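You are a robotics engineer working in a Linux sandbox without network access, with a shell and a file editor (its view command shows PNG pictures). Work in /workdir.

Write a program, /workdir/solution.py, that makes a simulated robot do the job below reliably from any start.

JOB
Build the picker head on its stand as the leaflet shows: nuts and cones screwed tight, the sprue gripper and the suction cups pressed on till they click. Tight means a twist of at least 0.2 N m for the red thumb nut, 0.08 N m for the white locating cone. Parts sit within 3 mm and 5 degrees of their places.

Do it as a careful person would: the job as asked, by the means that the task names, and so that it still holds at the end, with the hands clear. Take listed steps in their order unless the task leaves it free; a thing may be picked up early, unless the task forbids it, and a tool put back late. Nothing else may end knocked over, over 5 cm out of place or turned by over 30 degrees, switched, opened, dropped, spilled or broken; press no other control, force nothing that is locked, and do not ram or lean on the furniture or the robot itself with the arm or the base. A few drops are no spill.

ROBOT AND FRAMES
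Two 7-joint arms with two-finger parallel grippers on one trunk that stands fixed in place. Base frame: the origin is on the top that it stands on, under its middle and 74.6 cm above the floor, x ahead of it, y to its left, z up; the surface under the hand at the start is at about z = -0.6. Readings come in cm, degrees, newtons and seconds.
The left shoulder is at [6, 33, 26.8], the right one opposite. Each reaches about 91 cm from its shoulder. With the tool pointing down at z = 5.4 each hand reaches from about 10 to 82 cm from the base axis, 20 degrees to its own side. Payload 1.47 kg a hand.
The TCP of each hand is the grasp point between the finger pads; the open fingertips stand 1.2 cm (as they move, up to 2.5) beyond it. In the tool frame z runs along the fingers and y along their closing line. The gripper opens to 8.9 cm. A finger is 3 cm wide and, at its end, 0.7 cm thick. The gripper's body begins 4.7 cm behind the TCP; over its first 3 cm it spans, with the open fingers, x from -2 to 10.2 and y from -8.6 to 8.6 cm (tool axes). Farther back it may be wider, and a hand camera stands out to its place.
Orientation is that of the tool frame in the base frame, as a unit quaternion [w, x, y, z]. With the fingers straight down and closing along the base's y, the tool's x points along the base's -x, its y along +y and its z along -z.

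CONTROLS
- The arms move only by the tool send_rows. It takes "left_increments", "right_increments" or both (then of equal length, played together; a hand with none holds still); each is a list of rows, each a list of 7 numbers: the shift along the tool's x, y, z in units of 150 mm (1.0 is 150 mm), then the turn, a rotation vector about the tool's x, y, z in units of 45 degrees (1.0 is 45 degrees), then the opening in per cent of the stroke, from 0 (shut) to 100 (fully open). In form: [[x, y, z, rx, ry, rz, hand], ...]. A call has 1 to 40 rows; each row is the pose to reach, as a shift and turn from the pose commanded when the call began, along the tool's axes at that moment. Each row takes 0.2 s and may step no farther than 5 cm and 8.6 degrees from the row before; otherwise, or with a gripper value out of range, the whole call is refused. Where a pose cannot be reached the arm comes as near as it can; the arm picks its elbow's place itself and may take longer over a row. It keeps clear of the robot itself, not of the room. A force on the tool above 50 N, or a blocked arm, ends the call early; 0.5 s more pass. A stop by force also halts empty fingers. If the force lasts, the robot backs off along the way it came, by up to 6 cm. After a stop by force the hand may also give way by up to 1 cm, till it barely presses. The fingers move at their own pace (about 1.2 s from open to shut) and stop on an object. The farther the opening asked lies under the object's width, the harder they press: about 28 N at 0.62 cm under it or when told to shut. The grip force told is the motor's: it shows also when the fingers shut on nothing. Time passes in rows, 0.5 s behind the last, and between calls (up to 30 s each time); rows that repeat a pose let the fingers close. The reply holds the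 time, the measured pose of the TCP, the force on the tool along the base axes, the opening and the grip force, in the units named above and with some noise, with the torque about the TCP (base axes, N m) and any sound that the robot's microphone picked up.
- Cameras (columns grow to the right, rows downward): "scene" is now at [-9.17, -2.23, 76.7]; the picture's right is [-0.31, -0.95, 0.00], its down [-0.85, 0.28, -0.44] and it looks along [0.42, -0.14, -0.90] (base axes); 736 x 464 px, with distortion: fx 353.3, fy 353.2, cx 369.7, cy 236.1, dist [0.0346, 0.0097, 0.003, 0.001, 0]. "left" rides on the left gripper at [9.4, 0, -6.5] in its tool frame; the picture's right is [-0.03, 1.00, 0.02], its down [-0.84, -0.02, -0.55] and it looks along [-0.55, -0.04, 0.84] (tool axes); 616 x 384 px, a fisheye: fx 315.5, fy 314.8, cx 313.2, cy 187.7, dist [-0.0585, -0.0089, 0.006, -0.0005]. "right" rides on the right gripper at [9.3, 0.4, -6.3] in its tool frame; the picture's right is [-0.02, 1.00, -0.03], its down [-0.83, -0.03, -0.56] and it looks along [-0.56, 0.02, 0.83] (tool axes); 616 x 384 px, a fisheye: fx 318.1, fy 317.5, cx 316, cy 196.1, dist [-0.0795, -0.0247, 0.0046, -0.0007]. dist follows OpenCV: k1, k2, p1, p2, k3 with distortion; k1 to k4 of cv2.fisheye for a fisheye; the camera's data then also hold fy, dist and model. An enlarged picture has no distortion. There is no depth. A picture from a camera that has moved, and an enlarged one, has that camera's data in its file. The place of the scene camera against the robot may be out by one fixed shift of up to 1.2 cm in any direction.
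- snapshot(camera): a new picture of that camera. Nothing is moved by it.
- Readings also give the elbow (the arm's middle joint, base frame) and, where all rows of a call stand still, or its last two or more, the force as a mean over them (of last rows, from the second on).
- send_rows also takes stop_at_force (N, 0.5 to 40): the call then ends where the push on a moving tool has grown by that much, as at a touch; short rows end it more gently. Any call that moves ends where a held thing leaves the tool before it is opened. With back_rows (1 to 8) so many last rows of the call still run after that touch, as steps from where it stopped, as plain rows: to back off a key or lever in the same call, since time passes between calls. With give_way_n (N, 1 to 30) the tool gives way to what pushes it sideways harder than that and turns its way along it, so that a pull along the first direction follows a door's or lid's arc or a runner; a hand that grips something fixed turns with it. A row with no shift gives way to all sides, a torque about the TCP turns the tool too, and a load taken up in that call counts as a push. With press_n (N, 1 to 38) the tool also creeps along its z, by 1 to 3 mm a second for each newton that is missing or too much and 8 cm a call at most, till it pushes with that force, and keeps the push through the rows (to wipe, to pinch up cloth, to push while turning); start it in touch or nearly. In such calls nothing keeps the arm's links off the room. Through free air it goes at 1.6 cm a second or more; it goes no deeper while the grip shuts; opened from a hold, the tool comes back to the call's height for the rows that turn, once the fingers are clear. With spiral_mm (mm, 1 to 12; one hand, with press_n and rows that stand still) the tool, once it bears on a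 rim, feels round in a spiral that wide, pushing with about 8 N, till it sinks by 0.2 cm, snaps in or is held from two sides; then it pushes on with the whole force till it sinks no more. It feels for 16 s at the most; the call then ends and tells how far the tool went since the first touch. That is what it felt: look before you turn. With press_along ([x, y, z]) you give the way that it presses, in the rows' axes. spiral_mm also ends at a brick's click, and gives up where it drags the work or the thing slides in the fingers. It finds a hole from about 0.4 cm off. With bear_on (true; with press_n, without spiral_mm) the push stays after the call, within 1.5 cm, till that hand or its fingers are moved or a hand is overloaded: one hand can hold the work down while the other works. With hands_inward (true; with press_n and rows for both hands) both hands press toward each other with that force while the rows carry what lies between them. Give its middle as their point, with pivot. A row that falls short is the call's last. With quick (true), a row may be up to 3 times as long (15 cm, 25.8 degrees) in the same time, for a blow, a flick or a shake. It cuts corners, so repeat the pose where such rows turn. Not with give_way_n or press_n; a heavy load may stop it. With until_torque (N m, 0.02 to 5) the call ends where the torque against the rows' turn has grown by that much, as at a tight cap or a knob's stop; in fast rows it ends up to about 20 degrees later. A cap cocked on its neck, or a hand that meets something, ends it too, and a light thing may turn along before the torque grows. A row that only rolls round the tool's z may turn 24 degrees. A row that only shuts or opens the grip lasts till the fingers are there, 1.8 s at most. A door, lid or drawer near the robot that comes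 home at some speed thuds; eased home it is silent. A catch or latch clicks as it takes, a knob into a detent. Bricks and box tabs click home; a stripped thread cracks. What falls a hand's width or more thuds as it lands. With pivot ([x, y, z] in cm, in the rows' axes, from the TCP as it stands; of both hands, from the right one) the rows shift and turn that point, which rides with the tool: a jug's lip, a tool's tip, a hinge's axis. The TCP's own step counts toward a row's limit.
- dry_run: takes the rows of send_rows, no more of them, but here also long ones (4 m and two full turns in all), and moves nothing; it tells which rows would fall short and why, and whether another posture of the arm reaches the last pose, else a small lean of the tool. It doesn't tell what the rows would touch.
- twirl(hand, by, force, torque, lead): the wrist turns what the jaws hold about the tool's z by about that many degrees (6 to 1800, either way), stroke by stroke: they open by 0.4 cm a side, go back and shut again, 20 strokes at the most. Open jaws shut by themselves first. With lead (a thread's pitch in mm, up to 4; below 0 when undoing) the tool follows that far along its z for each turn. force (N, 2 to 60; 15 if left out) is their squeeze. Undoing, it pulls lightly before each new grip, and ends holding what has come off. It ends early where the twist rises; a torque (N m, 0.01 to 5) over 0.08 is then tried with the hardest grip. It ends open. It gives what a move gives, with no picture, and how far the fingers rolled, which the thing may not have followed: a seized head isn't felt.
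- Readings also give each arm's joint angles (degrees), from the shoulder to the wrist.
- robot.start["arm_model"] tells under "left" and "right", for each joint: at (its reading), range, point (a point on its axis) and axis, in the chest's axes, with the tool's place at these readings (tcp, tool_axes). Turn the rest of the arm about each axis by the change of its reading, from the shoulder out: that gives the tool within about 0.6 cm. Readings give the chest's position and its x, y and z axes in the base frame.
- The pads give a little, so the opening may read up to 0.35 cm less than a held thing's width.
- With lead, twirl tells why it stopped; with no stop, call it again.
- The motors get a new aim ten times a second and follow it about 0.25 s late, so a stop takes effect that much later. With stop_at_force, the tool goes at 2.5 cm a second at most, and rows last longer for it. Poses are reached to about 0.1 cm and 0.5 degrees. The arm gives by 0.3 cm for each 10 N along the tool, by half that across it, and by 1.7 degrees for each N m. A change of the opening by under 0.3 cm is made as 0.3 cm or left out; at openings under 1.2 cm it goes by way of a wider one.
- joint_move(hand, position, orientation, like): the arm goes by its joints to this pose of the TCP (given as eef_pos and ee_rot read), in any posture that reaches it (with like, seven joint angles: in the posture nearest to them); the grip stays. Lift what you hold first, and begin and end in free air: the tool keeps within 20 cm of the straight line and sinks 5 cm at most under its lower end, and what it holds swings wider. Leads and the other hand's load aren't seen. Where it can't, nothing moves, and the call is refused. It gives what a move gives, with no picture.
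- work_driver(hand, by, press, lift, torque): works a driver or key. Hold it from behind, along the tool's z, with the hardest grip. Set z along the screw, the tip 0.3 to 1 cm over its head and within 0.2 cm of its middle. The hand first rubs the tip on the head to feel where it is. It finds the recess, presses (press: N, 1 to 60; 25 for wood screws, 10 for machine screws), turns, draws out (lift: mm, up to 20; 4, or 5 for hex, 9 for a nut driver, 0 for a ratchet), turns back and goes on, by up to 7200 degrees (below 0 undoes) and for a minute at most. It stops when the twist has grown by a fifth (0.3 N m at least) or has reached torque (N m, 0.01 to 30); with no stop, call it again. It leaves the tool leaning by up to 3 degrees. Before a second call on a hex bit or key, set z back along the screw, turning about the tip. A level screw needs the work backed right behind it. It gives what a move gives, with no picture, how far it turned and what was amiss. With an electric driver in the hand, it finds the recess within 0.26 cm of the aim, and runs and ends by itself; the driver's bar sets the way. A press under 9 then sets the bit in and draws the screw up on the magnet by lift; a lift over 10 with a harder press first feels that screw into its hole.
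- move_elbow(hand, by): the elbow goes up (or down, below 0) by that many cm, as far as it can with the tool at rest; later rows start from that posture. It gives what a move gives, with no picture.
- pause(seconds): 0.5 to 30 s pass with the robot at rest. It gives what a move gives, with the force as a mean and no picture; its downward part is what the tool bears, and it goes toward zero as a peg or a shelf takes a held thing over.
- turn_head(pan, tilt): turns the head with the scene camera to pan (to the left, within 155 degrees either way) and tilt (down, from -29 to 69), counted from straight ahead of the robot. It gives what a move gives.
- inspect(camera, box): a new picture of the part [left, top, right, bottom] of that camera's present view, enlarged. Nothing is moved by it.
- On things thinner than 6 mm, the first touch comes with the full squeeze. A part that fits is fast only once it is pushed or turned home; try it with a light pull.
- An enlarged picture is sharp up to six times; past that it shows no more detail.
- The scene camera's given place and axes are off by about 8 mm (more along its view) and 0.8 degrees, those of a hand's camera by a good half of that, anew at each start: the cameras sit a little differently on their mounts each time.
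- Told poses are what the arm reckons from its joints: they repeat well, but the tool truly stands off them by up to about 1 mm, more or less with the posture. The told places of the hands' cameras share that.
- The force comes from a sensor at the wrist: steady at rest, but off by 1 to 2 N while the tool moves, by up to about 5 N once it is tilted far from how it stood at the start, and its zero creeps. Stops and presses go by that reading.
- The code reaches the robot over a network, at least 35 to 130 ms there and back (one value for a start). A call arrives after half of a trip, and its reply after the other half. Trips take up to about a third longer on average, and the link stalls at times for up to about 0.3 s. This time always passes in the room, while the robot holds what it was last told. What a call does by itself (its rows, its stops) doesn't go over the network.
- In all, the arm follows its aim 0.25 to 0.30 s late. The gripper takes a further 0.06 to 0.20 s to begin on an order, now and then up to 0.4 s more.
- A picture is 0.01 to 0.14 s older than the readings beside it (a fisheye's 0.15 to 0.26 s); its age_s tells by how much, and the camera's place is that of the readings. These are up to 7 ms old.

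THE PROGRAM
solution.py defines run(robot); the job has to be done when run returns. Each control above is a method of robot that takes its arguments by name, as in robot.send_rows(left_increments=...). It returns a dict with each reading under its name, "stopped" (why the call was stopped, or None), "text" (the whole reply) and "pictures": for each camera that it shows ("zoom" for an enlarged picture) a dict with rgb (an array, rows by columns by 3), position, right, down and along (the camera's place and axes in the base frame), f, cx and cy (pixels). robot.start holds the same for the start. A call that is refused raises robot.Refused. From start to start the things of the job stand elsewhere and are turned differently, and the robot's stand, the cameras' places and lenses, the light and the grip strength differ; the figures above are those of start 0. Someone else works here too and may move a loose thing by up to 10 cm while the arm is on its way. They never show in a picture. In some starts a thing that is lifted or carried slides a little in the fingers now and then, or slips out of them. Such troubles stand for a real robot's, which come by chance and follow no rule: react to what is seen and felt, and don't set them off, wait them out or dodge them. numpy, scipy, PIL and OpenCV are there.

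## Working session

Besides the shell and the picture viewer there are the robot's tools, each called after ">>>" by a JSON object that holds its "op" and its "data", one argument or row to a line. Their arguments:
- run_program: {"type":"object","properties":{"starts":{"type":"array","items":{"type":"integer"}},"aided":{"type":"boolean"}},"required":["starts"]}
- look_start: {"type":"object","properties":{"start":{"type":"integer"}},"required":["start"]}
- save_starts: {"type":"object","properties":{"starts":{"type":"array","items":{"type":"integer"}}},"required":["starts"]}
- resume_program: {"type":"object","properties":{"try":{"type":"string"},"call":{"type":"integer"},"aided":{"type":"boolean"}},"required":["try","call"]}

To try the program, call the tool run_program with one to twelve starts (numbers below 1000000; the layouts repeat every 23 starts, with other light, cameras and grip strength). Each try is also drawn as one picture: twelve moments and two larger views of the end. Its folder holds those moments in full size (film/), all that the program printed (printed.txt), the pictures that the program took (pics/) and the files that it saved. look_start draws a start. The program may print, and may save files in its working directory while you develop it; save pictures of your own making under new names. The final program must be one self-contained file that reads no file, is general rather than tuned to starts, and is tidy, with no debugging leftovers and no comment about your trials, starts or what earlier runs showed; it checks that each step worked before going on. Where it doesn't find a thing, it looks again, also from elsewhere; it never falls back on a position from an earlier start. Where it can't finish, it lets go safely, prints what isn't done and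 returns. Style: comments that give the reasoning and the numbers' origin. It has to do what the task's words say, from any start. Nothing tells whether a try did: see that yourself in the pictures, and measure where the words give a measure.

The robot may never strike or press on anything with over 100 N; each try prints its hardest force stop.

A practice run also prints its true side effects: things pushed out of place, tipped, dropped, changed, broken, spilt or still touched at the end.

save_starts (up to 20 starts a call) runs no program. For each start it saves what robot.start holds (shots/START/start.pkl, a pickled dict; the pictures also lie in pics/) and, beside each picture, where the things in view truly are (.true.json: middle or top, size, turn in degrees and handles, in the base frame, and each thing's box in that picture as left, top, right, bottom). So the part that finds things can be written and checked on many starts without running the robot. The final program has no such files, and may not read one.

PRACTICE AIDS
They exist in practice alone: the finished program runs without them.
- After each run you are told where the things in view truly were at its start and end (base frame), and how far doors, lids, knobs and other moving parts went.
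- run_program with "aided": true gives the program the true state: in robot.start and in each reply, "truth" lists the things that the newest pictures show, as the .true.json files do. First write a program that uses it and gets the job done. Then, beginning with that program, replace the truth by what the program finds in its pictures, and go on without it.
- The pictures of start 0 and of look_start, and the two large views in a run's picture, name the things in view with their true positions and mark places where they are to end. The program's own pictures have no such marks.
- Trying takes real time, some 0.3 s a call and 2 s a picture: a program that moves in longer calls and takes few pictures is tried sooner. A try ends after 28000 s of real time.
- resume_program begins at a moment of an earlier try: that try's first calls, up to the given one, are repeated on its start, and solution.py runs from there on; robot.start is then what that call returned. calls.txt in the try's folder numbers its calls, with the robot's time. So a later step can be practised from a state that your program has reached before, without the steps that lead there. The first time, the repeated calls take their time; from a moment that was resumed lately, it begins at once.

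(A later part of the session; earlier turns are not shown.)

```bash
cd /workdir && cat src/g_planner.py
```

```text
# ---------------------------------------------------------------- planning
# Costs only rank the choices. 1 is a small drawback, such as a gap of 4 mm or
# a pitch of 40 degrees; from about 5 on, an extra regrip is the safer way.

HOVER = 7.0                  # the hand comes in a straight line from this far
LEVERS = np.radians([55, 55, 20, 40, 25, 25, 11])      # cm that the hand goes per degree of a joint
COLUMN_BALLS = 8             # so many of an arm's first balls stay where they are


def ball_gap(some, others):
    return (cdist(some[:, :3], others[:, :3]) - some[:, 3:] - others[:, 3]).min()


def shortest_way(places, tolls, is_clear):
    """The stops from place 0 to place 1, or None. A leg is checked only when it is needed."""
    lengths, queue, reached = cdist(places, places), [(0, 0, [0])], set()
    while queue:
        _, gone, way = heapq.heappop(queue)
        if way[-1] in reached or (len(way) > 1 and not is_clear(*way[-2:])):
            continue
        if way[-1] == 1:
            return way[1:]
        reached.add(way[-1])
        for k in {1, *np.argsort(lengths[way[-1]])[:28].tolist()} - reached:
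            so_far = gone + lengths[way[-1], k] + tolls[k]
            heapq.heappush(queue, (so_far + lengths[k, 1], so_far, [*way, k]))
    return None


def levelling(held, pitch):
    """How a held part would lean if let go at a pitch of the tool, and the pitch that spares it
    the tipping."""
    part = held.moved(Pose(pointing_down(0, pitch)))
    tipping = turn_onto(part.upward, Z)
    return angle_between(tipping @ part.pose.axis, Z), pitch + turn_vector(tipping)[1]


def fall_of(held, width, pitch):
    """Leaning pads can't bring every part all the way down: how far it has to be let fall."""
    tool = Pose(pointing_down(0, pitch))
    hand = np.vstack(hand_balls(round(width, 1)))
    return max(held.moved(tool).bottom + 0.05 - (tool(hand[:, :3])[:, 2] - hand[:, 3]).min(), 0)


def ways_to_set_down(held, width):
    """Lean, pitch and fall, the most upright first. Past these pitches the hand meets the bench."""
    ways = {(round(lean), round(pitch, 1))
            for lean, pitch in (levelling(held, pitch) for pitch in (0, -36, 36, 66))}
    for lean, pitch in sorted(ways, key=lambda way: (way[0], abs(way[1]))):
        if -38 < pitch < 68 and (fall := fall_of(held, width, pitch)) < 1.3:
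            yield lean, pitch, fall
    yield 180, 0, fall_of(held, width, 0)        # failing those, it is left to tip over by itself


def squared(held):
    """A part as the closing fingers leave it: in their middle, and flat against the pads."""
    axis = held.pose.axis
    normals = [axis, unit(Y - axis[1] * axis)] if held.kind.is_round else held.pose.R.T
    normal = max((side * normal for normal in normals for side in SIDES), key=lambda n: n[1])
    held = held.at(held.pose.turned(turn_onto(normal, Y), held.grip_point))
    return held.shifted(-held.middle[1] * Y)


def closings(part):
    """The tool's yaws at which level fingers close squarely on a part, and its width there."""
    if part.spins_freely:
        return [(yaw, part.size[1]) for yaw in range(0, 360, 15)]
    axes = [Z, np.cross(part.pose.axis, Z), part.pose.axis] if part.kind.is_round else part.pose.R.T
    return [(heading(axis) + side, size) for axis, size in zip(axes, part.size)
            if abs(axis[2]) < 0.7 and size < FULL_OPENING - 1 for side in (-90, 90)]


@dataclass(frozen=True)
class Grip:
    """A way to take a part."""
    yaw: float
    pitch: float = 0
    aside: float = 0             # the fingers' level shift along their pads, from the grip point
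    rise: float = 0              # the share of its usual depth that the grip gives up
    roll: float = 0              # the hand's lean toward one of its fingers

    def closing(self, part):
        if part.spins_freely:
            return self.yaw, part.size[1]
        return min(closings(part), key=lambda closing: abs(wrap(closing[0] - self.yaw)))

    def bites(self, part):
        """Farther aside than 1.2 cm, the pads miss a part unless it is still thick there."""
        middle = part.grip_point + self.aside * toward(self.closing(part)[0])
        return abs(self.aside) < 1.2 or part.distance(middle[None]) < -0.65

    def serves_to_mount(self, part):
        most_aside = 3 if part.kind is RAIL else 0.95
        return (not (self.pitch or self.rise or self.roll) and abs(self.aside) < most_aside
                and self.closing(part)[1] == part.size[1])

    def holding(self, part):
        """The part in the tool's frame, and its width between the fingers."""
        return squared(part.moved(self.pose(part).inverse())), self.closing(part)[1]

    def least_lean(self, part):
        """How near to upright the part can be set down. Only a squat one bears a short fall."""
        return min((lean for lean, _, fall in ways_to_set_down(*self.holding(part))
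                    if not fall or part.kind in (NUT, CUP)), default=np.inf)

    def pose(self, part):
        """The grip point comes to the middle of the level line across the 3.1 cm pads. Leaning
        pads reach it with a corner, which goes deeper, but stays 2.2 mm over the bench."""
        yaw, width = self.closing(part)
        dip = (width / 2 + 1) * abs(np.sin(np.radians(self.roll)))
        depth = max(part.grip_point[2] - part.bottom - (0.22 if self.pitch else 0.3) - dip, 0.3)
        usual = part.scale * (part.kind.grip_z - part.kind.tip_z) + 0.7 * bool(self.pitch)
        depth = (1 - self.rise) * min(depth, usual if part.lean < 45 else 1.1)
        sine, cosine = abs(np.sin(np.radians(self.pitch))), np.cos(np.radians(self.pitch))
        from_corner = min(depth / max(sine, 1e-6), 3.1) / 2
        R = pointing_down(yaw, self.pitch)
        in_tool = [np.sign(self.pitch) * (from_corner - 1.55),
                   (part.grip_point - part.middle) @ R[:, 1],
                   fingertip(width) - (depth - from_corner * sine) / cosine]
        level = Pose(R, part.grip_point - R @ in_tool + self.aside * toward(yaw))
        return level.turned(turn(toward(yaw), self.roll), part.grip_point)


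def any_grip(grip):
    return True


@dataclass
class Reach:
    """A hand's pose at its work, with the straight way there."""
    arm: Arm
    pose: Pose
    back: np.ndarray             # from the pose to where the straight way begins
    opening: float
    cost: float = 0

    @property
    def hover(self):
        return self.pose.shifted(self.back)


class Planner:
    def __init__(self, room, arms):
        self.room, self.arms = room, arms
        self.shunned = []        # reaches that went badly
        self.random = np.random.default_rng(0)

    @contextmanager
    def trying(self, reach):
        """A reach that ends in trouble costs more from then on, so that another gets its turn."""
        try:
            yield
        except Trouble:
            self.shunned.append(reach)
            raise

    def mishaps(self, reach):
        """How often such a reach has gone badly; one to the same place, but turned, counts less."""
        return sum(1 if norm(turn_vector(old.pose.R.T @ reach.pose.R)) < 25 else 0.4
                   for old in self.shunned
                   if old.arm is reach.arm and norm(old.pose.p - reach.pose.p) < 4)

    def other(self, arm):
        return self.arms[arm is self.arms[0]]

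    def hand(self, pose, opening):
        return [np.c_[pose(group[:, :3]), share * group[:, 3]]
                for group, share in zip(hand_balls(round(opening, 1)), (1, self.room.caution))]

    def whole_arm(self, arm, joints):
        fingers, palm = self.hand(arm.forward(joints)[0], FULL_OPENING)
        return np.vstack([*arm.balls(joints), fingers[::15], palm[::7]])

    def gaps(self, arm, pose, joints, opening, obstacles, load=None, other=None):
        """The gaps left over the bench, about the fingers, the hand, the arm and the load, and
        between the links. Without `other`, only the other arm's column counts: the rest yields."""
        fingers, palm = self.hand(pose, opening)
        carried = balls(load.moved(pose).skin(0.6) if load else np.empty((0, 3)), 0)
        yield self.room.floor_gap(np.vstack([fingers, palm, carried]))
        yield self.room.gap(fingers, obstacles)
        yield self.room.gap(palm, obstacles)
        column, upper, fore, wrist = arm.balls(joints)
        margin = self.room.caution * SELF_GAP
        links = np.vstack([upper, fore, wrist]) + [0, 0, 0, margin]
        yield min(self.room.gap(links, obstacles), self.room.floor_gap(wrist))
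        if load:
            yield self.room.gap(carried, obstacles)
        hand = np.vstack([fingers[::3], palm, carried[::3]])
        other = column * [1, -1, 1, 1] + [0, 0, 0, margin] if other is None else other
        yield min(ball_gap(hand, np.vstack([column, upper, fore, other])) - margin,
                  ball_gap(wrist, np.vstack([column, upper])) - margin,
                  ball_gap(links, other) - margin, AMPLE)

    def price(self, reach, obstacles):
        """Add what narrow gaps and a cramped arm cost; infinite if the reach can't be made."""
        poses = [reach.pose.shifted(share * reach.back) for share in (0, 1, 0.25, 0.6)]
        arm, worst, postures = reach.arm, 0, reach.arm.postures(poses)
        if not postures or np.ptp(postures, 0).max() > 220:
            return np.inf
        for pose, joints in zip(poses, postures):
            cost = 4 * (abs(joints[4]) > FLIPPED_FROM)
            for k, gap in enumerate(self.gaps(arm, pose, joints, reach.opening, obstacles)):
                if gap < 0:
                    return np.inf
                if k:            # to come near the bench is a reach's purpose
                    cost += 1 / (gap + 0.3) - 1 / (AMPLE + 0.3)
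            worst = max(worst, cost)
        to_limits = abs(postures[0][:, None] - arm.limits).min()
        return reach.cost + worst + max(25 - to_limits, 0) / 15 + 5 * self.mishaps(reach)

    @staticmethod
    def cheapest(options, price):
        """The option (a reach, then its details) of least price, or None. A price is never
        under the reach's own cost, so the search can end early."""
        best, least = None, np.inf
        for option in sorted(options, key=lambda option: option[0].cost):
            if option[0].cost + 0.15 >= least:
                break
            cost = price(*option)
            if cost < least:
                best, least = (replace(option[0], cost=cost), *option[1:]), cost
        return best

    def picking(self, part, arms, suits, try_hard=True, but=()):
        """The best reach and grip for a part, among the grips that suit, or None."""
        obstacles, bodies = self.room.obstacles([part, *but]), list(self.room.gaps_round(part, but))
        most = 7.4 if part.kind is RAIL else 1.2       # so far aside, a grip is a poor one

        def options(grips):
            for grip in filter(suits, (grip for grip in grips if grip.bites(part))):
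                pose, width = grip.pose(part), grip.closing(part)[1]
                backs = (Z, -pose.axis) if grip.pitch else (Z,)
                for arm, slack, back in itertools.product(arms, (1.4, 0.6), backs):
                    cost = (abs(grip.pitch) / 40 + abs(grip.roll) / 8
                            + 2.6 * min(abs(grip.aside) / most, 1) ** 2
                            + 2 * (width > 3.5)          # held by its ends, a part swings
                            + 4 * grip.rise ** 2 + 0.6 * (slack < 1) + 0.2 * (back is not Z)
                            + abs(level_distance(pose.p, arm.shoulder) - 40) / 60)
                    yield Reach(arm, pose, HOVER * back, width + slack, cost), grip

        def price(reach, grip):
            cost = self.price(reach, obstacles)
            if (cost == np.inf or self.mishaps(reach) >= 3
                    or not self.room.can_shift(part, reach.back, but)):
                return np.inf
            seen = in_sight(part.skin(1.0), reach.hover(reach.arm.mount.p), bodies)
            return cost + 4 * (1 - seen.mean())

        yaws = [yaw for yaw, _ in closings(part)]
        asides = most * np.array([0, 0.3, -0.3, 0.7, -0.7])
        usual = itertools.product(yaws, (0, 15, -15, 27, -27, -35, 40, 52, 62), asides)
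        # In a tight corner, the few grips that fit may lie between the usual ones.
        far = most if part.spins_freely else max(most, 2.5)
        odd = self.random.uniform([0, -37, -far, 0, -15], [360, 55, far, 0.8, 15],
                                  (1500 * try_hard, 5))
        odd[::3, [1, 3, 4]] = odd[1::3, 4] = odd[2::3, 4 if part.spins_freely else 3] = 0
        return (self.cheapest(options(itertools.starmap(Grip, usual)), price)
                or self.cheapest(options(itertools.starmap(Grip, odd)), price))

    def mounting(self, arms, seat):
        """The best reach from above to a seat, such that what the hand holds fits, or None."""
        options, back = [], (seat.kind.entry + HOVER) * Z
        for arm, (yaw, width), slack in itertools.product(arms, closings(seat), (1.0, 0.6)):
            pose = Grip(yaw, 0, arm.load.grip_point[0] if arm.load else 0).pose(seat)
            if Grip(yaw).serves_to_mount(seat):
                # The camera sees most of the stand when it hangs over the stand's middle.
                cost = (level_distance(pose(arm.mount.p), self.room.stand.middle) / 10
                        + 0.6 * (slack < 1) + 2 * (level_distance(arm.pose.p, pose.p) > 10))
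                options.append((Reach(arm, pose, back, width + slack, cost),))
        obstacles = self.room.obstacles()
        best = self.cheapest(options, lambda reach: self.price(reach, obstacles))
        return best and best[0]

    def can_twirl(self, reach):
        """A twirl may roll the hand all the way round; it minds the robot, but not the room."""
        obstacles = self.room.obstacles(ROBOT_BASE + BARRED)
        return all(self.room.gap(self.hand(reach.pose @ Pose(turn(Z, roll)), reach.opening)[1],
                                 obstacles) > 0 for roll in range(0, 360, 10))

    def direct(self, seat, parts, try_hard=True):
        """The part, reach and grip that best fill a seat in one go; None if all are awkward."""
        plans = []
        for arm in self.arms:
            mounting = self.mounting([arm], seat)
            for part in parts:
                if mounting and part.kind is seat.kind and part.lean < 10:
                    best = self.picking(part, [arm], lambda grip: grip.serves_to_mount(part),
                                        try_hard)
                    if best and best[0].cost < 6:
                        plans.append((best[0].cost + mounting.cost, part, *best))
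        return min(plans, key=lambda plan: plan[0])[1:] if plans else None

    def will_be_shut_in(self, part):
        """The rails overhang the plate: would a part be hard to take when its turn comes?"""
        if level_distance(part.middle, self.room.stand.middle) > 17 or part.kind is RAIL:
            return False
        later, step = copy.copy(self.room), KINDS.index(part.kind)
        later.built = [later.seat(kind, place) for kind in KINDS[:step + 1] for place in kind.seats]
        later.loose = [other for other in later.loose if other.kind in KINDS[step:]]
        best = Planner(later, self.arms).picking(part, self.arms, any_grip)
        return not best or best[0].cost > 4

    def is_handy(self, part):
        """Whether a part is easily brought on: to a seat if it stands, or else toward upright."""
        if part.lean < 10:
            return bool(self.direct(self.room.next_seat(part.kind), [part], False))
        return bool(self.picking(
            part, self.arms, lambda grip: grip.least_lean(part) < part.lean - 45, False))

    def putting(self, arm, held, width, near, but=()):
        """The best reach that sets a held part on the bench, as upright as can be, or None."""
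        obstacles, spots = self.room.obstacles(but), self.room.free_spots(self.arms, near)
        handy = {}

        def price(reach):
            part = held.moved(reach.pose)
            if self.room.gap(balls(part.skin(1.0), 1.5), obstacles) < 0:
                return np.inf
            cost, part = self.price(reach, obstacles), part.settled(self.room.level)
            lie = (*part.middle.round(), part.spins_freely or round(heading(reach.pose.R[:, 1])))
            if cost < np.inf and lie not in handy:
                handy[lie] = self.is_handy(part)
            return cost + 3 * (not handy.get(lie))

        for _, pitch, fall in ways_to_set_down(held, width):
            options = []
            for (rank, spot), yaw in itertools.product(enumerate(spots), range(0, 360, 30)):
                tool = Pose(pointing_down(yaw, pitch))
                part = held.moved(tool)
                pose = tool.shifted(spot - [*part.middle[:2], part.bottom - fall])
                for slant in range(1 + (abs(pitch) > 10)):
                    back, cost = HOVER * unit(Z - slant * pose.axis), rank / 4 + 0.1 * slant
                    options.append((Reach(arm, pose, back, width + 1.4, cost),))
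            best = self.cheapest(options, price)
            if best:
                return best[0]
        return None

    def moving(self, part):
        """The reach and the grip by which to take a part to a roomy spot, nearer to upright if
        that can be done, or None."""
        def suits(grip):
            return grip not in failed and grip.least_lean(part) < most_lean

        for most_lean in (max(part.lean - 45, 10), 190):
            failed = []
            while len(failed) < 6 and (best := self.picking(part, self.arms, suits)):
                reach, grip = best
                held, width = grip.holding(part)
                put = self.putting(reach.arm, held, width, part.middle, [part])
                if put and held.moved(put.pose).lean < most_lean:
                    return best
                failed.append(grip)
        return None

    def nudging(self, part):
        """A reach that sets the shut fingertips beside a part, and the level push that brings it
        to where a grip fits, or at least elsewhere; or None."""
        obstacles, but_part = self.room.obstacles(), self.room.obstacles([part])
        fingers, options = hand_balls(0)[0][:, :3], []
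        for ahead in map(toward, heading(self.room.stand.pose.R[:, 0]) + np.arange(0, 360, 15)):
            for length in (2, 4, 7):
                if not self.room.can_shift(part, length * ahead):
                    break
                cost = 4 * (not self.picking(part.shifted(length * ahead), self.arms, any_grip,
                                             False, [part])) - length / 4
                for yaw, pitch, roll, aside, up in self.random.uniform(
                        [0, -35, -35, -0.5, 0.2], [360, 60, 35, 0.5, 1.1], (40, 5)):
                    R = pointing_down(yaw, *self.random.random() * np.array([pitch, roll]))
                    tips = fingers @ R.T
                    at = part.middle + aside * part.radius * np.cross(Z, ahead)
                    at -= fingertip(0) * R[:, 2]
                    at[2] = max(part.bottom, part.middle[2] - 1.2) + up - tips[:, 2].min()
                    while part.distance(tips + at, 1).min() < 0.25:
                        at -= 0.15 * ahead
                    back = HOVER * unit(Z - 2 * self.random.random() * R[:, 2])
                    options += [(Reach(arm, Pose(R, at), back, 0, cost), length * ahead)
                                for arm in self.arms]

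        def price(reach, push):
            cost = self.price(reach, obstacles)
            for share in (1, 0.6, 0.3):
                if cost < np.inf:
                    on = replace(reach, pose=reach.pose.shifted(share * push))
                    cost = max(cost, self.price(on, but_part))
            return cost

        return self.cheapest(options, price)

    def route(self, arm, goal, other_joints):
        """Postures through which an arm gets to another with room to spare, or None. They are
        sought on the way it came and among raised and drawn-in forms of both ends, then among
        blends of those."""
        obstacles, other = self.room.obstacles(), self.whole_arm(self.other(arm), other_joints)

        def toll(joints):
            """A load is carried low: should it slip, it then bounces less far."""
            return 5 + 4 * bool(arm.load) * max(arm.forward(joints)[0].p[2] - 15, 0)

        def gaps(joints):
            return np.array([*self.gaps(arm, arm.forward(joints)[0], joints, arm.opening, obstacles,
                                        arm.load, other)])

        def is_free(joints):
            """Only near an end may a gap be under 1 cm, and hardly narrower than it is there."""
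            needed = [at_end - 0.12 for end, at_end in ends if norm((joints - end) * LEVERS) < 8]
            found = gaps(joints)
            return all(found > np.min([*needed, np.ones_like(found)], 0))

        @lru_cache(maxsize=None)
        def is_clear(a, b):
            leg = (stops[b] - stops[a]) * LEVERS
            balked = sum(unit(leg) @ unit(balk * LEVERS) > 0.85 for balk in arm.balks[-12:])
            if a == 0 and balked > 1:
                return False     # the robot's own guard has twice stopped a swing in that direction
            # A probe for each 1.5 cm; the golden ratio spreads them well from the first on.
            shares = np.arange(1, norm(leg) // 1.5 + 1) * 0.618 % 1
            return all(is_free(stops[a] + share * (stops[b] - stops[a])) for share in shares)

        if abs(goal - arm.joints).max() < 8 and norm(arm.forward(goal)[0].p - arm.pose.p) < 0.3:
            return []
        stops = [arm.joints, goal]
        ends = [(end, gaps(end)) for end in stops]
        if ends[1][1].min() < -0.05:
            return None
        # A twirl leaves the elbow swung out; the shoulder alone lifts the hand from any posture.
        more = [arm.joints - lift * arm.senses * (np.arange(7) == 1) for lift in (12, 25)]
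        more += arm.trail[-8:]
        for end in (arm.pose, arm.forward(goal)[0]):
            bearing = heading(end.p - arm.shoulder)
            yaws = heading(end.R[:, 1]) + 90 - bearing, 90, -90
            more += [arm.posture(end.shifted(rise * Z), flipped) for rise in (5, 12, 24)
                     for flipped in {False, *(abs(joints[4]) > FLIPPED_FROM for joints in stops)}]
            more += [arm.posture(arm.perch(bearing, reach, height, yaw)) for yaw in yaws
                     for reach, height in ((30, 15), (32, 22), (21, 42), (36, 42))]
        for _ in range(3):
            stops += [joints for joints in more if joints is not None and is_free(joints)]
            way = shortest_way(np.array(stops) * LEVERS, list(map(toll, stops)), is_clear)
            if way:
                return [stops[k] for k in way]
            a, b = self.random.choice(stops, (2, 100))
            more = a + self.random.random((100, 1)) * (b - a) + self.random.normal(0, 15, a.shape)
            more = np.clip(more * (np.arange(7) != 2), *arm.limits.T)
        return None

    def parkings(self, arm, work):
        """Postures in which an arm leaves room for the other's balls: the best, and then
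        others that point clearly elsewhere."""
        obstacles, found = self.room.obstacles(), []
        for bearing, reach, yaw in itertools.product(range(-165, 61, 15), (26, 40), (0, 90, -90)):
            pose = arm.perch(arm.inward * bearing, reach, 40, yaw)
            joints = arm.posture(pose)
            if joints is None or min(self.gaps(arm, pose, joints, arm.opening, obstacles)) <= 1.5:
                continue
            gap = ball_gap(self.whole_arm(arm, joints)[COLUMN_BALLS:], work)
            if gap > SELF_GAP:
                # Drawn in, an arm leans its elbow back over the work.
                cost = abs(bearing + 75) / 60 + abs(yaw) / 300 - reach / 20
                found.append((cost - min(gap, 7), joints))
        while found:
            best = min(found, key=lambda pair: pair[0])[1]
            yield best
            found = [(cost, joints) for cost, joints in found if abs(joints[0] - best[0]) > 50]
```

```bash
cd /workdir && cat src/h_job.py
```

```text
# ----------------------------------------------------------------- the job

class Hands:
    """The robot's moves and looks, kept clear of the room."""

    def __init__(self, robot):
        self.link = Link(robot)
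        self.arms = [Arm(self.link, name) for name in ("left", "right")]
        self.surveys = 0
        self.room = Room()
        self.planner = Planner(self.room, self.arms)

    def view(self, picture, camera):
        bodies, links = [], []
        for arm in self.arms:
            own = arm.camera is camera
            bodies += [Body(finger_shape(arm.width), arm.pose), *[Body(PALM, arm.pose)] * (not own)]
            links += arm.balls(arm.joints)[:2 if own else 4]
        return View(picture, camera, bodies, np.vstack(links))

    def look(self, arm, point=None, radius=None):
        """A picture lags by up to 0.26 s, so the arm rests first."""
        self.link("pause", seconds=0.5)
        return self.view(arm.picture(point, radius), arm.camera)

    def look_along_bench(self):
        """Before an arm moves, the head finds the bench, and with it the walls."""
        for tilt in (60, 45, 69):
            head, views = Camera(), []
            for pan in (-55, 55, 0):
                self.link("turn_head", pan=pan, tilt=tilt)
                self.link("pause", seconds=0.5)
                picture = self.link("snapshot", camera="scene")["pictures"]["scene"]
                views.append(self.view(picture, head))
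            head.learn_colours(views)
            if bench := find_bench(views):
                return bench
        raise Trouble("the bench is nowhere to be seen")

    def take_route(self, arm, joints, parking=None):
        """To a posture, after the other arm has gone to its `parking`, if that is given. Nothing
        moves unless both have a way. Tells whether they had."""
        other = self.planner.other(arm)
        route = self.planner.route(arm, joints, other.joints if parking is None else parking)
        if route is None or not (parking is None or self.take_route(other, parking)):
            return False
        for stop in route:
            arm.swing(stop)
        return True

    def travel(self, arm, pose, then=()):
        """To a pose; the other arm first makes room for it and for the poses that follow."""
        planner, other = self.planner, self.planner.other(arm)
        postures = arm.postures([pose, *then])
        if not postures:
            raise Trouble(f"the {arm.name} arm can't reach there", look_again=False)
        work = np.vstack([planner.whole_arm(arm, joints) for joints in postures])
        in_the_way = planner.whole_arm(other, other.joints)

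        def park_and_go():
            return any(self.take_route(arm, postures[0], parking)
                       for parking in planner.parkings(other, work))

        def step_aside():
            """A hand close to the other arm's shoulder keeps that from turning."""
            return any(self.take_route(arm, joints) for joints in planner.parkings(arm, in_the_way))

        if ball_gap(in_the_way[COLUMN_BALLS:], work) > 6 and self.take_route(arm, postures[0]):
            return
        if not (park_and_go() or (step_aside() and park_and_go())):
            raise NoRoom(f"there is no clear way for the {arm.name} arm", look_again=False)

    def go_to_any(self, arm, poses):
        """To the first of these poses that leaves ample room, where the fingers open wide to be
        out of the picture. Tells whether there was one."""
        obstacles = self.room.obstacles()
        for pose in poses:
            joints = arm.posture(pose)
            if joints is not None and min(
                    self.planner.gaps(arm, pose, joints, FULL_OPENING, obstacles)) > 0.9 * AMPLE:
                try:
                    self.travel(arm, pose)
                except Trouble:
                    return False
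                if arm.opening < FULL_OPENING:
                    arm.set_opening(FULL_OPENING)
                return True
        return False

    def survey(self):
        """Pictures of the whole bench from 46 cm up, from other places in each round."""
        views, round_ = [], self.surveys
        self.surveys += 1
        for arm in sorted(self.arms, key=lambda arm: abs(arm.pose.p[1])):
            own, shift = [], (0, 17, -15)[round_ % 3]
            stations = [(70, 28), (30, 38), (-15, 33), (-70, 28)]
            if arm.joints[0] < 0:
                stations.reverse()
            for bearing, reach in stations:
                poses = []
                for nearer, yaw in itertools.product((0, 6, 12), np.roll([-90, 90], round_)):
                    # A pitch of 30 degrees points the camera straight down.
                    eye = arm.perch(arm.inward * (bearing + shift), reach - nearer, 46,
                                    arm.inward * yaw)
                    poses.append(eye @ Pose(turn(Y, 30)) @ Pose(p=-arm.mount.p))
                if self.go_to_any(arm, poses):
                    own.append(self.look(arm))
            own = own or [self.look(arm)]
            if arm.camera.white is None:
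                arm.camera.learn_colours(own)
            views += own
        return views

    def go_to_see(self, arm, point, yaw, height, pitch):
        """Aim the fingers at a point, from as near to the way asked as there is room for."""
        yaw += heading(point - arm.shoulder) + 180
        return self.go_to_any(arm, [
            Pose(pointing_down(yaw + spin, pitch), point) @ Pose(p=-(height + up) * Z)
            for up in (0, 6, 12) for spin in (0, 20, -20, 40, -40)])

    def look_around(self, point, radius):
        """Close pictures of a place from all sides, by the arm that has it in easier reach."""
        views = []
        for arm in sorted(self.arms, key=lambda arm: abs(level_distance(point, arm.shoulder) - 45)):
            for yaw in (-135, -45, 45, 135):
                if self.go_to_see(arm, point, yaw, 18, -8):
                    views.append(self.look(arm, point, radius))
            if len(views) > 2:
                break
        return views

    def approach(self, reach):
        """To the beginning of a reach's straight way, if the robot agrees to the rest. The hand
        travels with the narrower of its two openings, which has room at both ends."""
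        arm = reach.arm
        if reach.opening < arm.opening and not arm.load:
            arm.set_opening(reach.opening)
        self.travel(arm, reach.hover, [reach.pose])
        if reach.opening > arm.opening and not arm.load:
            arm.set_opening(reach.opening)
        if not arm.can_follow([reach.pose]):
            raise Trouble(f"the {arm.name} arm would come too near itself", look_again=False)

    def back_off(self, arm, back):
        arm.slide(arm.pose.shifted(0.3 * back), 0.7)
        arm.glide(arm.pose.shifted(0.7 * back))

    def rise(self, reach):
        self.back_off(reach.arm, (reach.hover.p[2] - reach.arm.pose.p[2]) * Z)


class Job(Hands):
    def __init__(self, robot):
        super().__init__(robot)
        self.map_is_stale = False

    # Getting to know the bench.

    def prepare(self):
        room, views = self.room, []

        def find_and_measure():
            views.extend(self.survey())
            room.stand, room.leaflet = None, find_leaflet(views, room.bench, 0)
            room.stand = find_stand(views, room.bench, room.fixtures())
            if not room.stand:
                raise Trouble("the stand is nowhere to be seen")
            # Until the stand is measured, the parts count as clutter, and the bench as level
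            # with the robot's feet.
            room.level = 0
            room.map_clutter(views)
            views.extend(self.calibrate())

        room.bench = self.look_along_bench()
        for arm in self.arms:
            arm.slide(arm.pose.shifted((TALLEST_THING + 10 - arm.pose.p[2]) * Z))
        if not self.persist(find_and_measure):
            raise Trouble("the stand could not be measured")
        room.map_fixtures(views)
        if any(map(room.lacking, KINDS)):
            self.update_map(views)

    def calibrate(self):
        """Measure the stand and both hand cameras together, from pictures all round it. Pictures
        leave open how far along the tool a camera sits; a touch on the plate settles that."""
        room, outlines, wide = self.room, [], []
        cameras = [arm.camera for arm in self.arms]
        for arm in sorted(self.arms, key=lambda arm: norm(arm.pose.p - room.stand.middle)):
            stand = room.stand
            for yaw, height, pitch in ((-140, 24, 10), (-85, 9, 0), (-20, 27, 20), (20, 12, 0),
                                       (85, 26, 20), (140, 9, 0)):
                if self.go_to_see(arm, stand.pose.p, yaw, height, pitch):
                    view = self.look(arm, stand.middle, 10.5)
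                    stand, outline = sight_stand(view, stand, [0] if outlines else [0, 90])
                    if outline:
                        outlines.append(outline)
                        room.stand = room.stand.at(Pose(stand.pose.R, room.stand.pose.p))
                    if height > 20:
                        wide.append(self.view(arm.picture(), arm.camera))
        if min(sum(o.view.camera is camera for o in outlines) for camera in cameras) < 3:
            raise Trouble("the stand can't be made out from near")
        room.stand = adjust_cameras(outlines, room.stand, cameras)
        room.stand = adjust_cameras(outlines, room.stand, cameras, self.feel_plate())
        room.level = room.stand.pose.p[2] - room.scale * PLATE_HEIGHT
        return wide

    def feel_plate(self):
        """The plate's height, felt with the fingertips on both sides of the socket."""
        opening, obstacles = 3.6, self.room.obstacles([self.room.stand])
        over = self.room.stand.pose.p + (fingertip(opening) + 1.2) * Z
        poses = [Pose(pointing_down(heading(self.room.stand.pose.R[:, 1]) + yaw), over)
                 for yaw in range(0, 360, 30)]
        options = [(Reach(arm, pose, HOVER * Z, opening, norm(arm.pose.p - over) / 30),)
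                   for arm in self.arms for pose in poses]
        best = self.planner.cheapest(options, lambda reach: self.planner.price(reach, obstacles))
        if not best:
            raise Trouble("the stand is out of reach")
        reach, arm = best[0], best[0].arm
        self.approach(reach)
        arm.slide(reach.pose, 0.5, stop_at_force=TOUCH)
        reply = arm.slide(reach.pose.shifted(-2.4 * Z), 0.15, stop_at_force=LIGHT_TOUCH)
        top = arm.pose.p[2] - fingertip(arm.width)
        self.back_off(arm, reach.back + Z)
        return top if reply["stopped"] else None

    def update_map(self, views=()):
        """Find the loose parts; while some are lacking, look again from other places."""
        room, views = self.room, list(views)
        for round_ in range(3):
            if round_ or not views:
                views += self.survey()
            unsure = room.map_parts(views)
            if any(map(room.lacking, KINDS)):
                self.seek_near(room.stand.pose.p, 13)
                for part in unsure:
                    if room.lacking(part.kind):
                        self.seek_near(part.middle, part.radius + 6)
            if not any(map(room.lacking, KINDS)):
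                break
        room.clutter.leave_out(room.loose)
        self.map_is_stale = False

    def seek_near(self, point, radius):
        """Look closely for lacking parts, in any attitude and on top of anything."""
        room, views = self.room, self.look_around(point, radius)
        low, high = ([*(point[:2] + side * radius), room.level + 6 + 6 * side] for side in SIDES)
        for kind in filter(room.lacking, KINDS) if len(views) > 1 else ():
            for place in Haze(views, kind, room.bodies()).peaks(low, high)[:4]:
                if room.lacking(kind) and all(other.distance(place) > 0.3 for other in room.loose):
                    part = Haze(views, kind, room.bodies()).part_at(place, room.scale)
                    if part and part.bottom > room.level - 1:
                        room.loose.append(part.resting_on(max(part.bottom, room.level)))

    # Taking parts and setting them down.

    def locate(self, arm, part):
        """A close look at a loose part, which may also lie otherwise than the map has it."""
        room = self.room
        view = self.look(arm, part.middle, max(part.radius + 2, 5.5))
        others, span = room.bodies([part]), part.radius + 2.5
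        chart = Chart([view], part.middle - span, part.middle + span, 0.15, others)
        by_colour = pick_out(chart, part.kind, room.scale, part.bottom, others)[1]
        fits = [fit for guess in (part, by_colour) if guess
                for fit in fit_resting([view], guess, 1.0, others)]
        # One picture overrules the map on which way a part points only if it does so clearly.
        seen, share = max(fits, key=lambda fit: fit[1] + 0.05 * (fit[0].pose.axis @ part.pose.axis))
        if share < 0.4:
            room.doubted.append(part.middle)
            raise Trouble(f"the {part.kind.name} is not where it was")
        room.loose[room.loose.index(part)] = seen
        return seen

    def pick(self, part, reach, grip):
        arm, room, name = reach.arm, self.room, part.kind.name
        with self.planner.trying(reach):
            self.approach(reach)
            seen = self.locate(arm, part)
            exact, width = replace(reach, pose=grip.pose(seen)), grip.closing(seen)[1]
            change = norm(exact.pose.p - reach.pose.p) + 2 * norm(exact.pose.R - reach.pose.R)
            # A change within the fingers' margin needs no new check of the room round them.
            has_room = change <= 0.12 or self.planner.price(exact, room.obstacles([seen])) < np.inf
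            if (change > 2 or angle_between(seen.pose.axis, part.pose.axis) > 25
                    or width != grip.closing(part)[1] or not has_room):
                raise Trouble(f"the {name} needs another grip", look_again=False)
            arm.glide(exact.hover)
            if arm.slide(exact.pose, 0.5, stop_at_force=TOUCH)["stopped"]:
                if norm(arm.pose.p - exact.pose.p) > 0.3:
                    self.back_off(arm, exact.hover.p - arm.pose.p)
                    raise Trouble(f"the fingers met something on the way to the {name}")
                arm.slide(arm.pose.shifted(0.12 * Z))
            arm.set_opening(width - SQUEEZE)
            for _ in range(4):
                if not arm.stay(2)["stopped"]:
                    break
            if not arm.is_gripping() or arm.width > width + 0.4:
                arm.set_opening(reach.opening)
                self.back_off(arm, reach.back)
                raise Trouble(f"the fingers did not get the {name}")
        arm.load = squared(seen.moved(arm.pose.inverse()))
        room.loose.remove(seen)
        self.back_off(arm, reach.back)

    def measure_load(self, arm):
        """See how the part lies in the fingers. They squeeze a cup oval, unless by its ends."""
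< truncated lines 305-316 >
...arm):
        """Set the held part on a roomy spot, upright if the grip allows it."""
        room, name = self.room, arm.load.kind.name
        width = arm.opening + SQUEEZE
        reach = self.planner.putting(arm, arm.load, width, arm.pose.p)
        if not reach:
            raise NoRoom(f"there is no place for the {name}", look_again=False)
        spot = reach.pose(arm.load.middle)
        with self.planner.trying(reach):
            self.approach(reach)
            planned, before = np.degrees(np.arcsin(reach.pose.R[2, 0])), arm.load
            self.measure_load(arm)
            change = levelling(arm.load, planned)[1] - levelling(before, planned)[1]
            if abs(change) > 10:
                raise Trouble(f"the {name} has swung in the fingers", look_again=False)
            R, fall = reach.pose.R @ turn(Y, change), fall_of(arm.load, width, planned + change)
            part = arm.load.moved(Pose(R))
            pose = Pose(R, [*(spot - part.middle)[:2], room.level + fall - part.bottom])
            arm.glide(pose.shifted(reach.back))
            if not arm.slide(pose.shifted(0.8 * Z), 0.5, stop_at_force=TOUCH)["stopped"]:
                arm.slide(pose.shifted(-0.4 * Z * (not fall)), 0.12, stop_at_force=LIGHT_TOUCH)
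            arm.check_grip()
            if arm.pose.p[2] > pose.p[2] + 1.2:
                self.back_off(arm, reach.back)
                raise Trouble(f"something lies where the {name} was to go")
        part, arm.load = arm.load.moved(arm.pose), None
        room.loose.append(part.settled(room.level))
        arm.set_opening(reach.opening)
        self.back_off(arm, reach.back)

    def move_aside(self, part):
        """Take a part to a roomy spot and, if it lies, stand it up. Tells whether it could."""
        plan = self.planner.moving(part)
        if plan:
            self.pick(part, *plan)
            self.put_down(plan[0].arm)
        return bool(plan)

    def nudge(self, part):
        """Push a part that no grip fits with the shut fingertips. Tells whether there was a way."""
        plan = self.planner.nudging(part)
        if plan:
            (reach, push), arm = plan, plan[0].arm
            self.planner.shunned.append(reach)
            self.approach(reach)
            if not arm.slide(reach.pose, 0.5, stop_at_force=TOUCH)["stopped"]:
                arm.slide(reach.pose.shifted(push), 0.3, stop_at_force=6)
                arm.slide(arm.pose.shifted(-0.3 * unit(push)))
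            self.back_off(arm, reach.back)
        return bool(plan)

    def make_ready(self, wanted):
        """Move one of these parts to a roomy spot, or else a part that hems them in. A push comes
        last, when even the narrowest margins leave no grip."""
        in_the_way = [part for part in self.room.loose if part not in wanted and any(
            other.distance(part.skin(1.0), 9).min() < 5 for other in wanted)]
        if not any(self.move_aside(part) for part in wanted + in_the_way):
            if self.room.caution > LEAST_CAUTION or not any(map(self.nudge, wanted)):
                self.room.doubted += [part.middle for part in wanted]
            raise NoRoom("no part that is needed can be taken")

    def clear_the_stand(self):
        shut_in = list(filter(self.planner.will_be_shut_in, self.room.loose))
        while shut_in:
            self.make_ready(shut_in)
            shut_in = [part for part in shut_in if part in self.room.loose]

    # Mounting.

    def reach_to(self, seat, arms):
        reach = self.planner.mounting(arms, seat)
        if not reach:
            raise NoRoom(f"the {seat.kind.name}'s seat is out of reach")
        return reach

    def go_over(self, seat, arms):
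        """Bring the best of these hands over a seat; gives its reach."""
        reach = self.reach_to(seat, arms)
        with self.planner.trying(reach):
            self.approach(reach)
        return reach

    def seat_as_seen(self, view, seat, others=()):
        """A seat by the stand in this very picture, which cancels the arm's error of pose."""
        stand, built = self.room.stand, self.room.built
        if seat.kind is not RAIL:
            stand, built = replace(stand, shape=STAND_WITH_RAILS), built[len(RAIL.seats):]
        others, spread = [*built, *others], [0.12, 0.12, 0.08, 0.05, 0.05, 0.2]
        guesses = stand, search_body([view], [stand], 0.6, 0.1, others)
        seen, share = max((fit_body([view], guess, spread, others) for guess in guesses),
                          key=lambda fit: fit[1])
        return seat.moved(seen.pose @ stand.pose.inverse()) if share > 0.45 else seat

    def insert(self, arm, seat):
        """Bring the held part onto its seat, as far as it goes without force, and let go."""
        room, kind = self.room, seat.kind
        reach, entry = self.go_over(seat, [arm]), room.scale * kind.entry
        arm.glide(reach.pose.shifted((entry + 2.5) * Z), 1.5)
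        self.measure_load(arm)
        if angle_between(arm.load.pose.axis, -Z) > 10:
            raise Trouble(f"the {kind.name} has swung in the fingers", look_again=False)
        held = arm.load.moved(arm.pose)
        view = self.view(arm.picture(room.stand.middle, 10), arm.camera)
        target = self.seat_as_seen(view, seat, [held])
        R = turn_onto(held.pose.axis, Z)
        if not kind.is_round:    # it fits both ways round, so the nearer is taken
            skew = heading(target.pose.R[:, 0]) - heading(R @ held.pose.R[:, 0])
            R = turn(Z, wrap(2 * skew) / 2) @ R
        home = arm.pose.turned(R, held.pose.p).shifted(target.pose.p - held.pose.p)
        for _ in range(2):       # the second move takes up what the first fell short
            arm.slide(home.shifted((entry + 0.4) * Z), 0.5, stop_at_force=TOUCH)
        with self.planner.trying(reach):
            for spiral in (0, 2, 4):
                if spiral:
                    arm.stay(2, press_n=6, spiral_mm=spiral)
                else:
                    arm.slide(home.shifted(-0.1 * Z), 0.2, stop_at_force=TOUCH)
                arm.check_grip()
                if arm.pose.p[2] - home.p[2] < room.scale * SLIDES_TO[kind]:
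                    break
            else:
                self.rise(reach)
                raise Trouble(f"the {kind.name} does not go onto its seat", look_again=False)
        arm.load = None
        arm.set_opening(reach.opening)
        self.rise(reach)

    def screw_tight(self, reach, part, is_cocked):
        """Twirl a nut or a cone that stands on its thread; one that has gone tight too high is
        first backed off. Tells whether the twist was reached."""
        arm, (torque, lead) = reach.arm, TIGHT[part.kind]
        if not self.planner.can_twirl(reach):
            raise NoRoom(f"there is no room to turn the {part.kind.name}")
        arm.set_opening(reach.opening)
        pose = Grip(heading(reach.pose.R[:, 1]) - 90).pose(part).shifted(0.1 * Z)
        for _ in range(2):
            arm.check_arrival(arm.slide(pose, 0.5, stop_at_force=5), pose)
        if is_cocked:
            self.link("twirl", hand=arm.name, by=-360, force=30, lead=-lead)
        for _ in range(6):       # a call ends after a minute; the nut takes five turns
            stopped = self.link("twirl", hand=arm.name, by=1800, force=15, torque=torque,
                                lead=lead)["stopped"] or ""
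            if stopped:
                break
        arm.set_opening(reach.opening)
        self.rise(reach)
        # Where the pads slip first, 0.8 of the twist asked is still well over the job's.
        if slipped_at := re.search(r"about ([\d.]+) N m", stopped):
            return float(slipped_at[1]) > 0.8 * torque
        return "rose to the torque" in stopped

    def press_home(self, reach, part):
        """Press on a part's top with the shut fingers. A catch takes up to 35 N, and in a grip
        the part would slide from about 22 N on. Tells whether it clicked or bore the full force."""
        arm = reach.arm
        arm.set_opening(0)
        pose = Pose(reach.pose.R, part.point(2 * part.shape.half[2] * Z) + fingertip(0) * Z)
        if not arm.slide(pose.shifted(0.7 * Z), 0.5, stop_at_force=TOUCH)["stopped"]:
            arm.slide(pose.shifted(-0.4 * Z), 0.2, stop_at_force=TOUCH)
        is_on_top = arm.pose.p[2] < pose.p[2] + 0.6
        is_home = is_on_top and arm.bear_down(41)
        self.rise(reach)
        return is_home

    def inspect_seat(self, arm, seat):
        """The part as it stands on a seat and its height over it; None twice if there is none."""
        room = self.room
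        arm.set_opening(6)
        view = self.look(arm, (room.stand.middle + seat.middle) / 2, 10)
        seat = self.seat_as_seen(view, seat, [seat])
        if seat.kind is not RAIL:
            view = self.view(arm.picture(seat.middle + Z, seat.radius + 1.5), arm.camera)
        others = room.fixtures()
        guesses = [seat.shifted(up * Z) for up in spaced(0, room.scale * seat.kind.entry, 0.1)]
        # In one picture, higher looks much like farther; so it is sought off its axis only last.
        for aside, tilt in ((0.04, 0.7), (0.3, 4)):
            part = search_body([view], guesses, aside, 0.04, others)
            part, share = fit_body([view], part, [0.1, 0.1, 0.3, tilt, tilt, tilt], others,
                                   reach=0.04 + aside)
            if share > 0.4:
                return part, part.pose.p[2] - seat.pose.p[2]
        return None, None

    def recover(self, trouble):
        """Note what a mishap may have changed, and lift a hand that is left close to something."""
        print(f"Trying again: {trouble}.")
        self.map_is_stale |= trouble.look_again
        if isinstance(trouble, NoRoom):
            self.room.caution = max(round(self.room.caution - 0.3, 1), LEAST_CAUTION)
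        for arm in self.arms:
            hand = np.vstack(self.planner.hand(arm.pose, arm.opening))
            height = self.room.floor_gap(hand)
            if height < 3 or (height < 12 and self.room.gap(hand, self.room.obstacles()) < 0.5):
                arm.slide(arm.pose.shifted(5 * Z), 0.5, stop_at_force=10)

    def fetch(self, seat):
        """Take up a part for a seat, if need be after setting it upright or into the open.
        Whatever has fallen onto the work comes first."""
        room = self.room
        if self.map_is_stale:
            self.update_map()
        for _ in range(5):
            wanted = list(filter(room.lies_on_the_work, room.loose))
            if not wanted:
                if not room.built:
                    self.clear_the_stand()
                self.reach_to(seat, self.arms)
                wanted = [part for part in room.loose if part.kind is seat.kind]
            if plan := self.planner.direct(seat, wanted):
                self.pick(*plan)
                return plan[1].arm
            self.make_ready(wanted)
        raise Trouble(f"no {seat.kind.name} could be made ready")

    def empty_the_hands(self):
        for arm in self.arms:
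            if arm.load:
                self.put_down(arm)

    def fill(self, seat):
        """Put a part on a seat and fasten it. Each round does the one thing that is next by what
        has been seen, so that the work goes on from wherever a mishap has left it."""
        room, kind, clicks = self.room, seat.kind, self.link.clicks
        may_be_there = False
        borne = 0                # how often the part there has borne the whole twist or push
        for _ in range(30):
            try:
                self.empty_the_hands()
                if not may_be_there:
                    arm = self.fetch(seat)
                    may_be_there, borne, clicks = True, 0, self.link.clicks
                    self.insert(arm, seat)
                reach = self.go_over(seat, self.arms)
                part, height = self.inspect_seat(reach.arm, seat)
                if kind in CLICKING:
                    is_fast = self.link.clicks > clicks or borne > 1
                else:
                    is_fast = borne > 0 or kind not in TIGHT
                if not part:
                    may_be_there = False
                    self.map_is_stale |= room.lacking(kind) > 0
                # The job allows 3 mm. What stops a little higher again and again was misjudged.
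                elif is_fast and height < 0.28 + 0.1 * max(borne - 1, 0):
                    return
                elif height > room.scale * SLIDES_TO[kind] + 0.25 or kind in (RAIL, STEM):
                    room.loose.append(part)          # it has caught, and is taken up anew
                    may_be_there = False
                elif kind in TIGHT:
                    borne += self.screw_tight(reach, part, is_cocked=borne > 0)
                else:
                    borne += self.press_home(reach, part)
            except Trouble as trouble:
                self.recover(trouble)
                may_be_there |= not any(part.kind is kind for part in room.loose)
        raise Trouble(f"no {kind.name} could be mounted")

    def build(self):
        self.prepare()
        for kind in KINDS:
            for _ in kind.seats:
                seat = self.room.next_seat(kind)
                self.fill(seat)
                self.room.built.append(seat)
                self.room.caution = 1.0

    def withdraw(self):
        """Set down what is still held, and take the hands well away from the work."""
        self.persist(self.empty_the_hands)
        for arm in self.arms:
            if arm.load:         # there is no way to a good spot: straight down, till it bears
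                above = arm.pose
                arm.slide(above.shifted(-above.p[2] * Z), 0.5, stop_at_force=LIGHT_TOUCH)
                arm.load = None
                arm.set_opening(arm.width + 1.4)
                arm.slide(above)
        head = balls([self.room.stand.middle], 12)
        for arm in self.arms * 2:        # twice, as one arm may have to wait for the other
            for parking in self.planner.parkings(arm, head):
                if self.take_route(arm, parking):
                    break

    def persist(self, step):
        """Do a step, with two more tries after a mishap. Tells whether it went through."""
        for _ in range(3):
            try:
                step()
                return True
            except Trouble as trouble:
                self.recover(trouble)
        return False


def run(robot):
    job = Job(robot)
    try:
        job.build()
        print("The picker head is built.")
    except Exception as trouble:         # whatever the cause, the hands must still let go
        names = [kind.name for kind in KINDS for _ in kind.seats][len(job.room.built):]
        print(f"Giving up: {trouble}. Not mounted: {', '.join(names)}.")
    if job.room.stand:                   # without it, the hands have not gone down at all
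        job.persist(job.withdraw)
```

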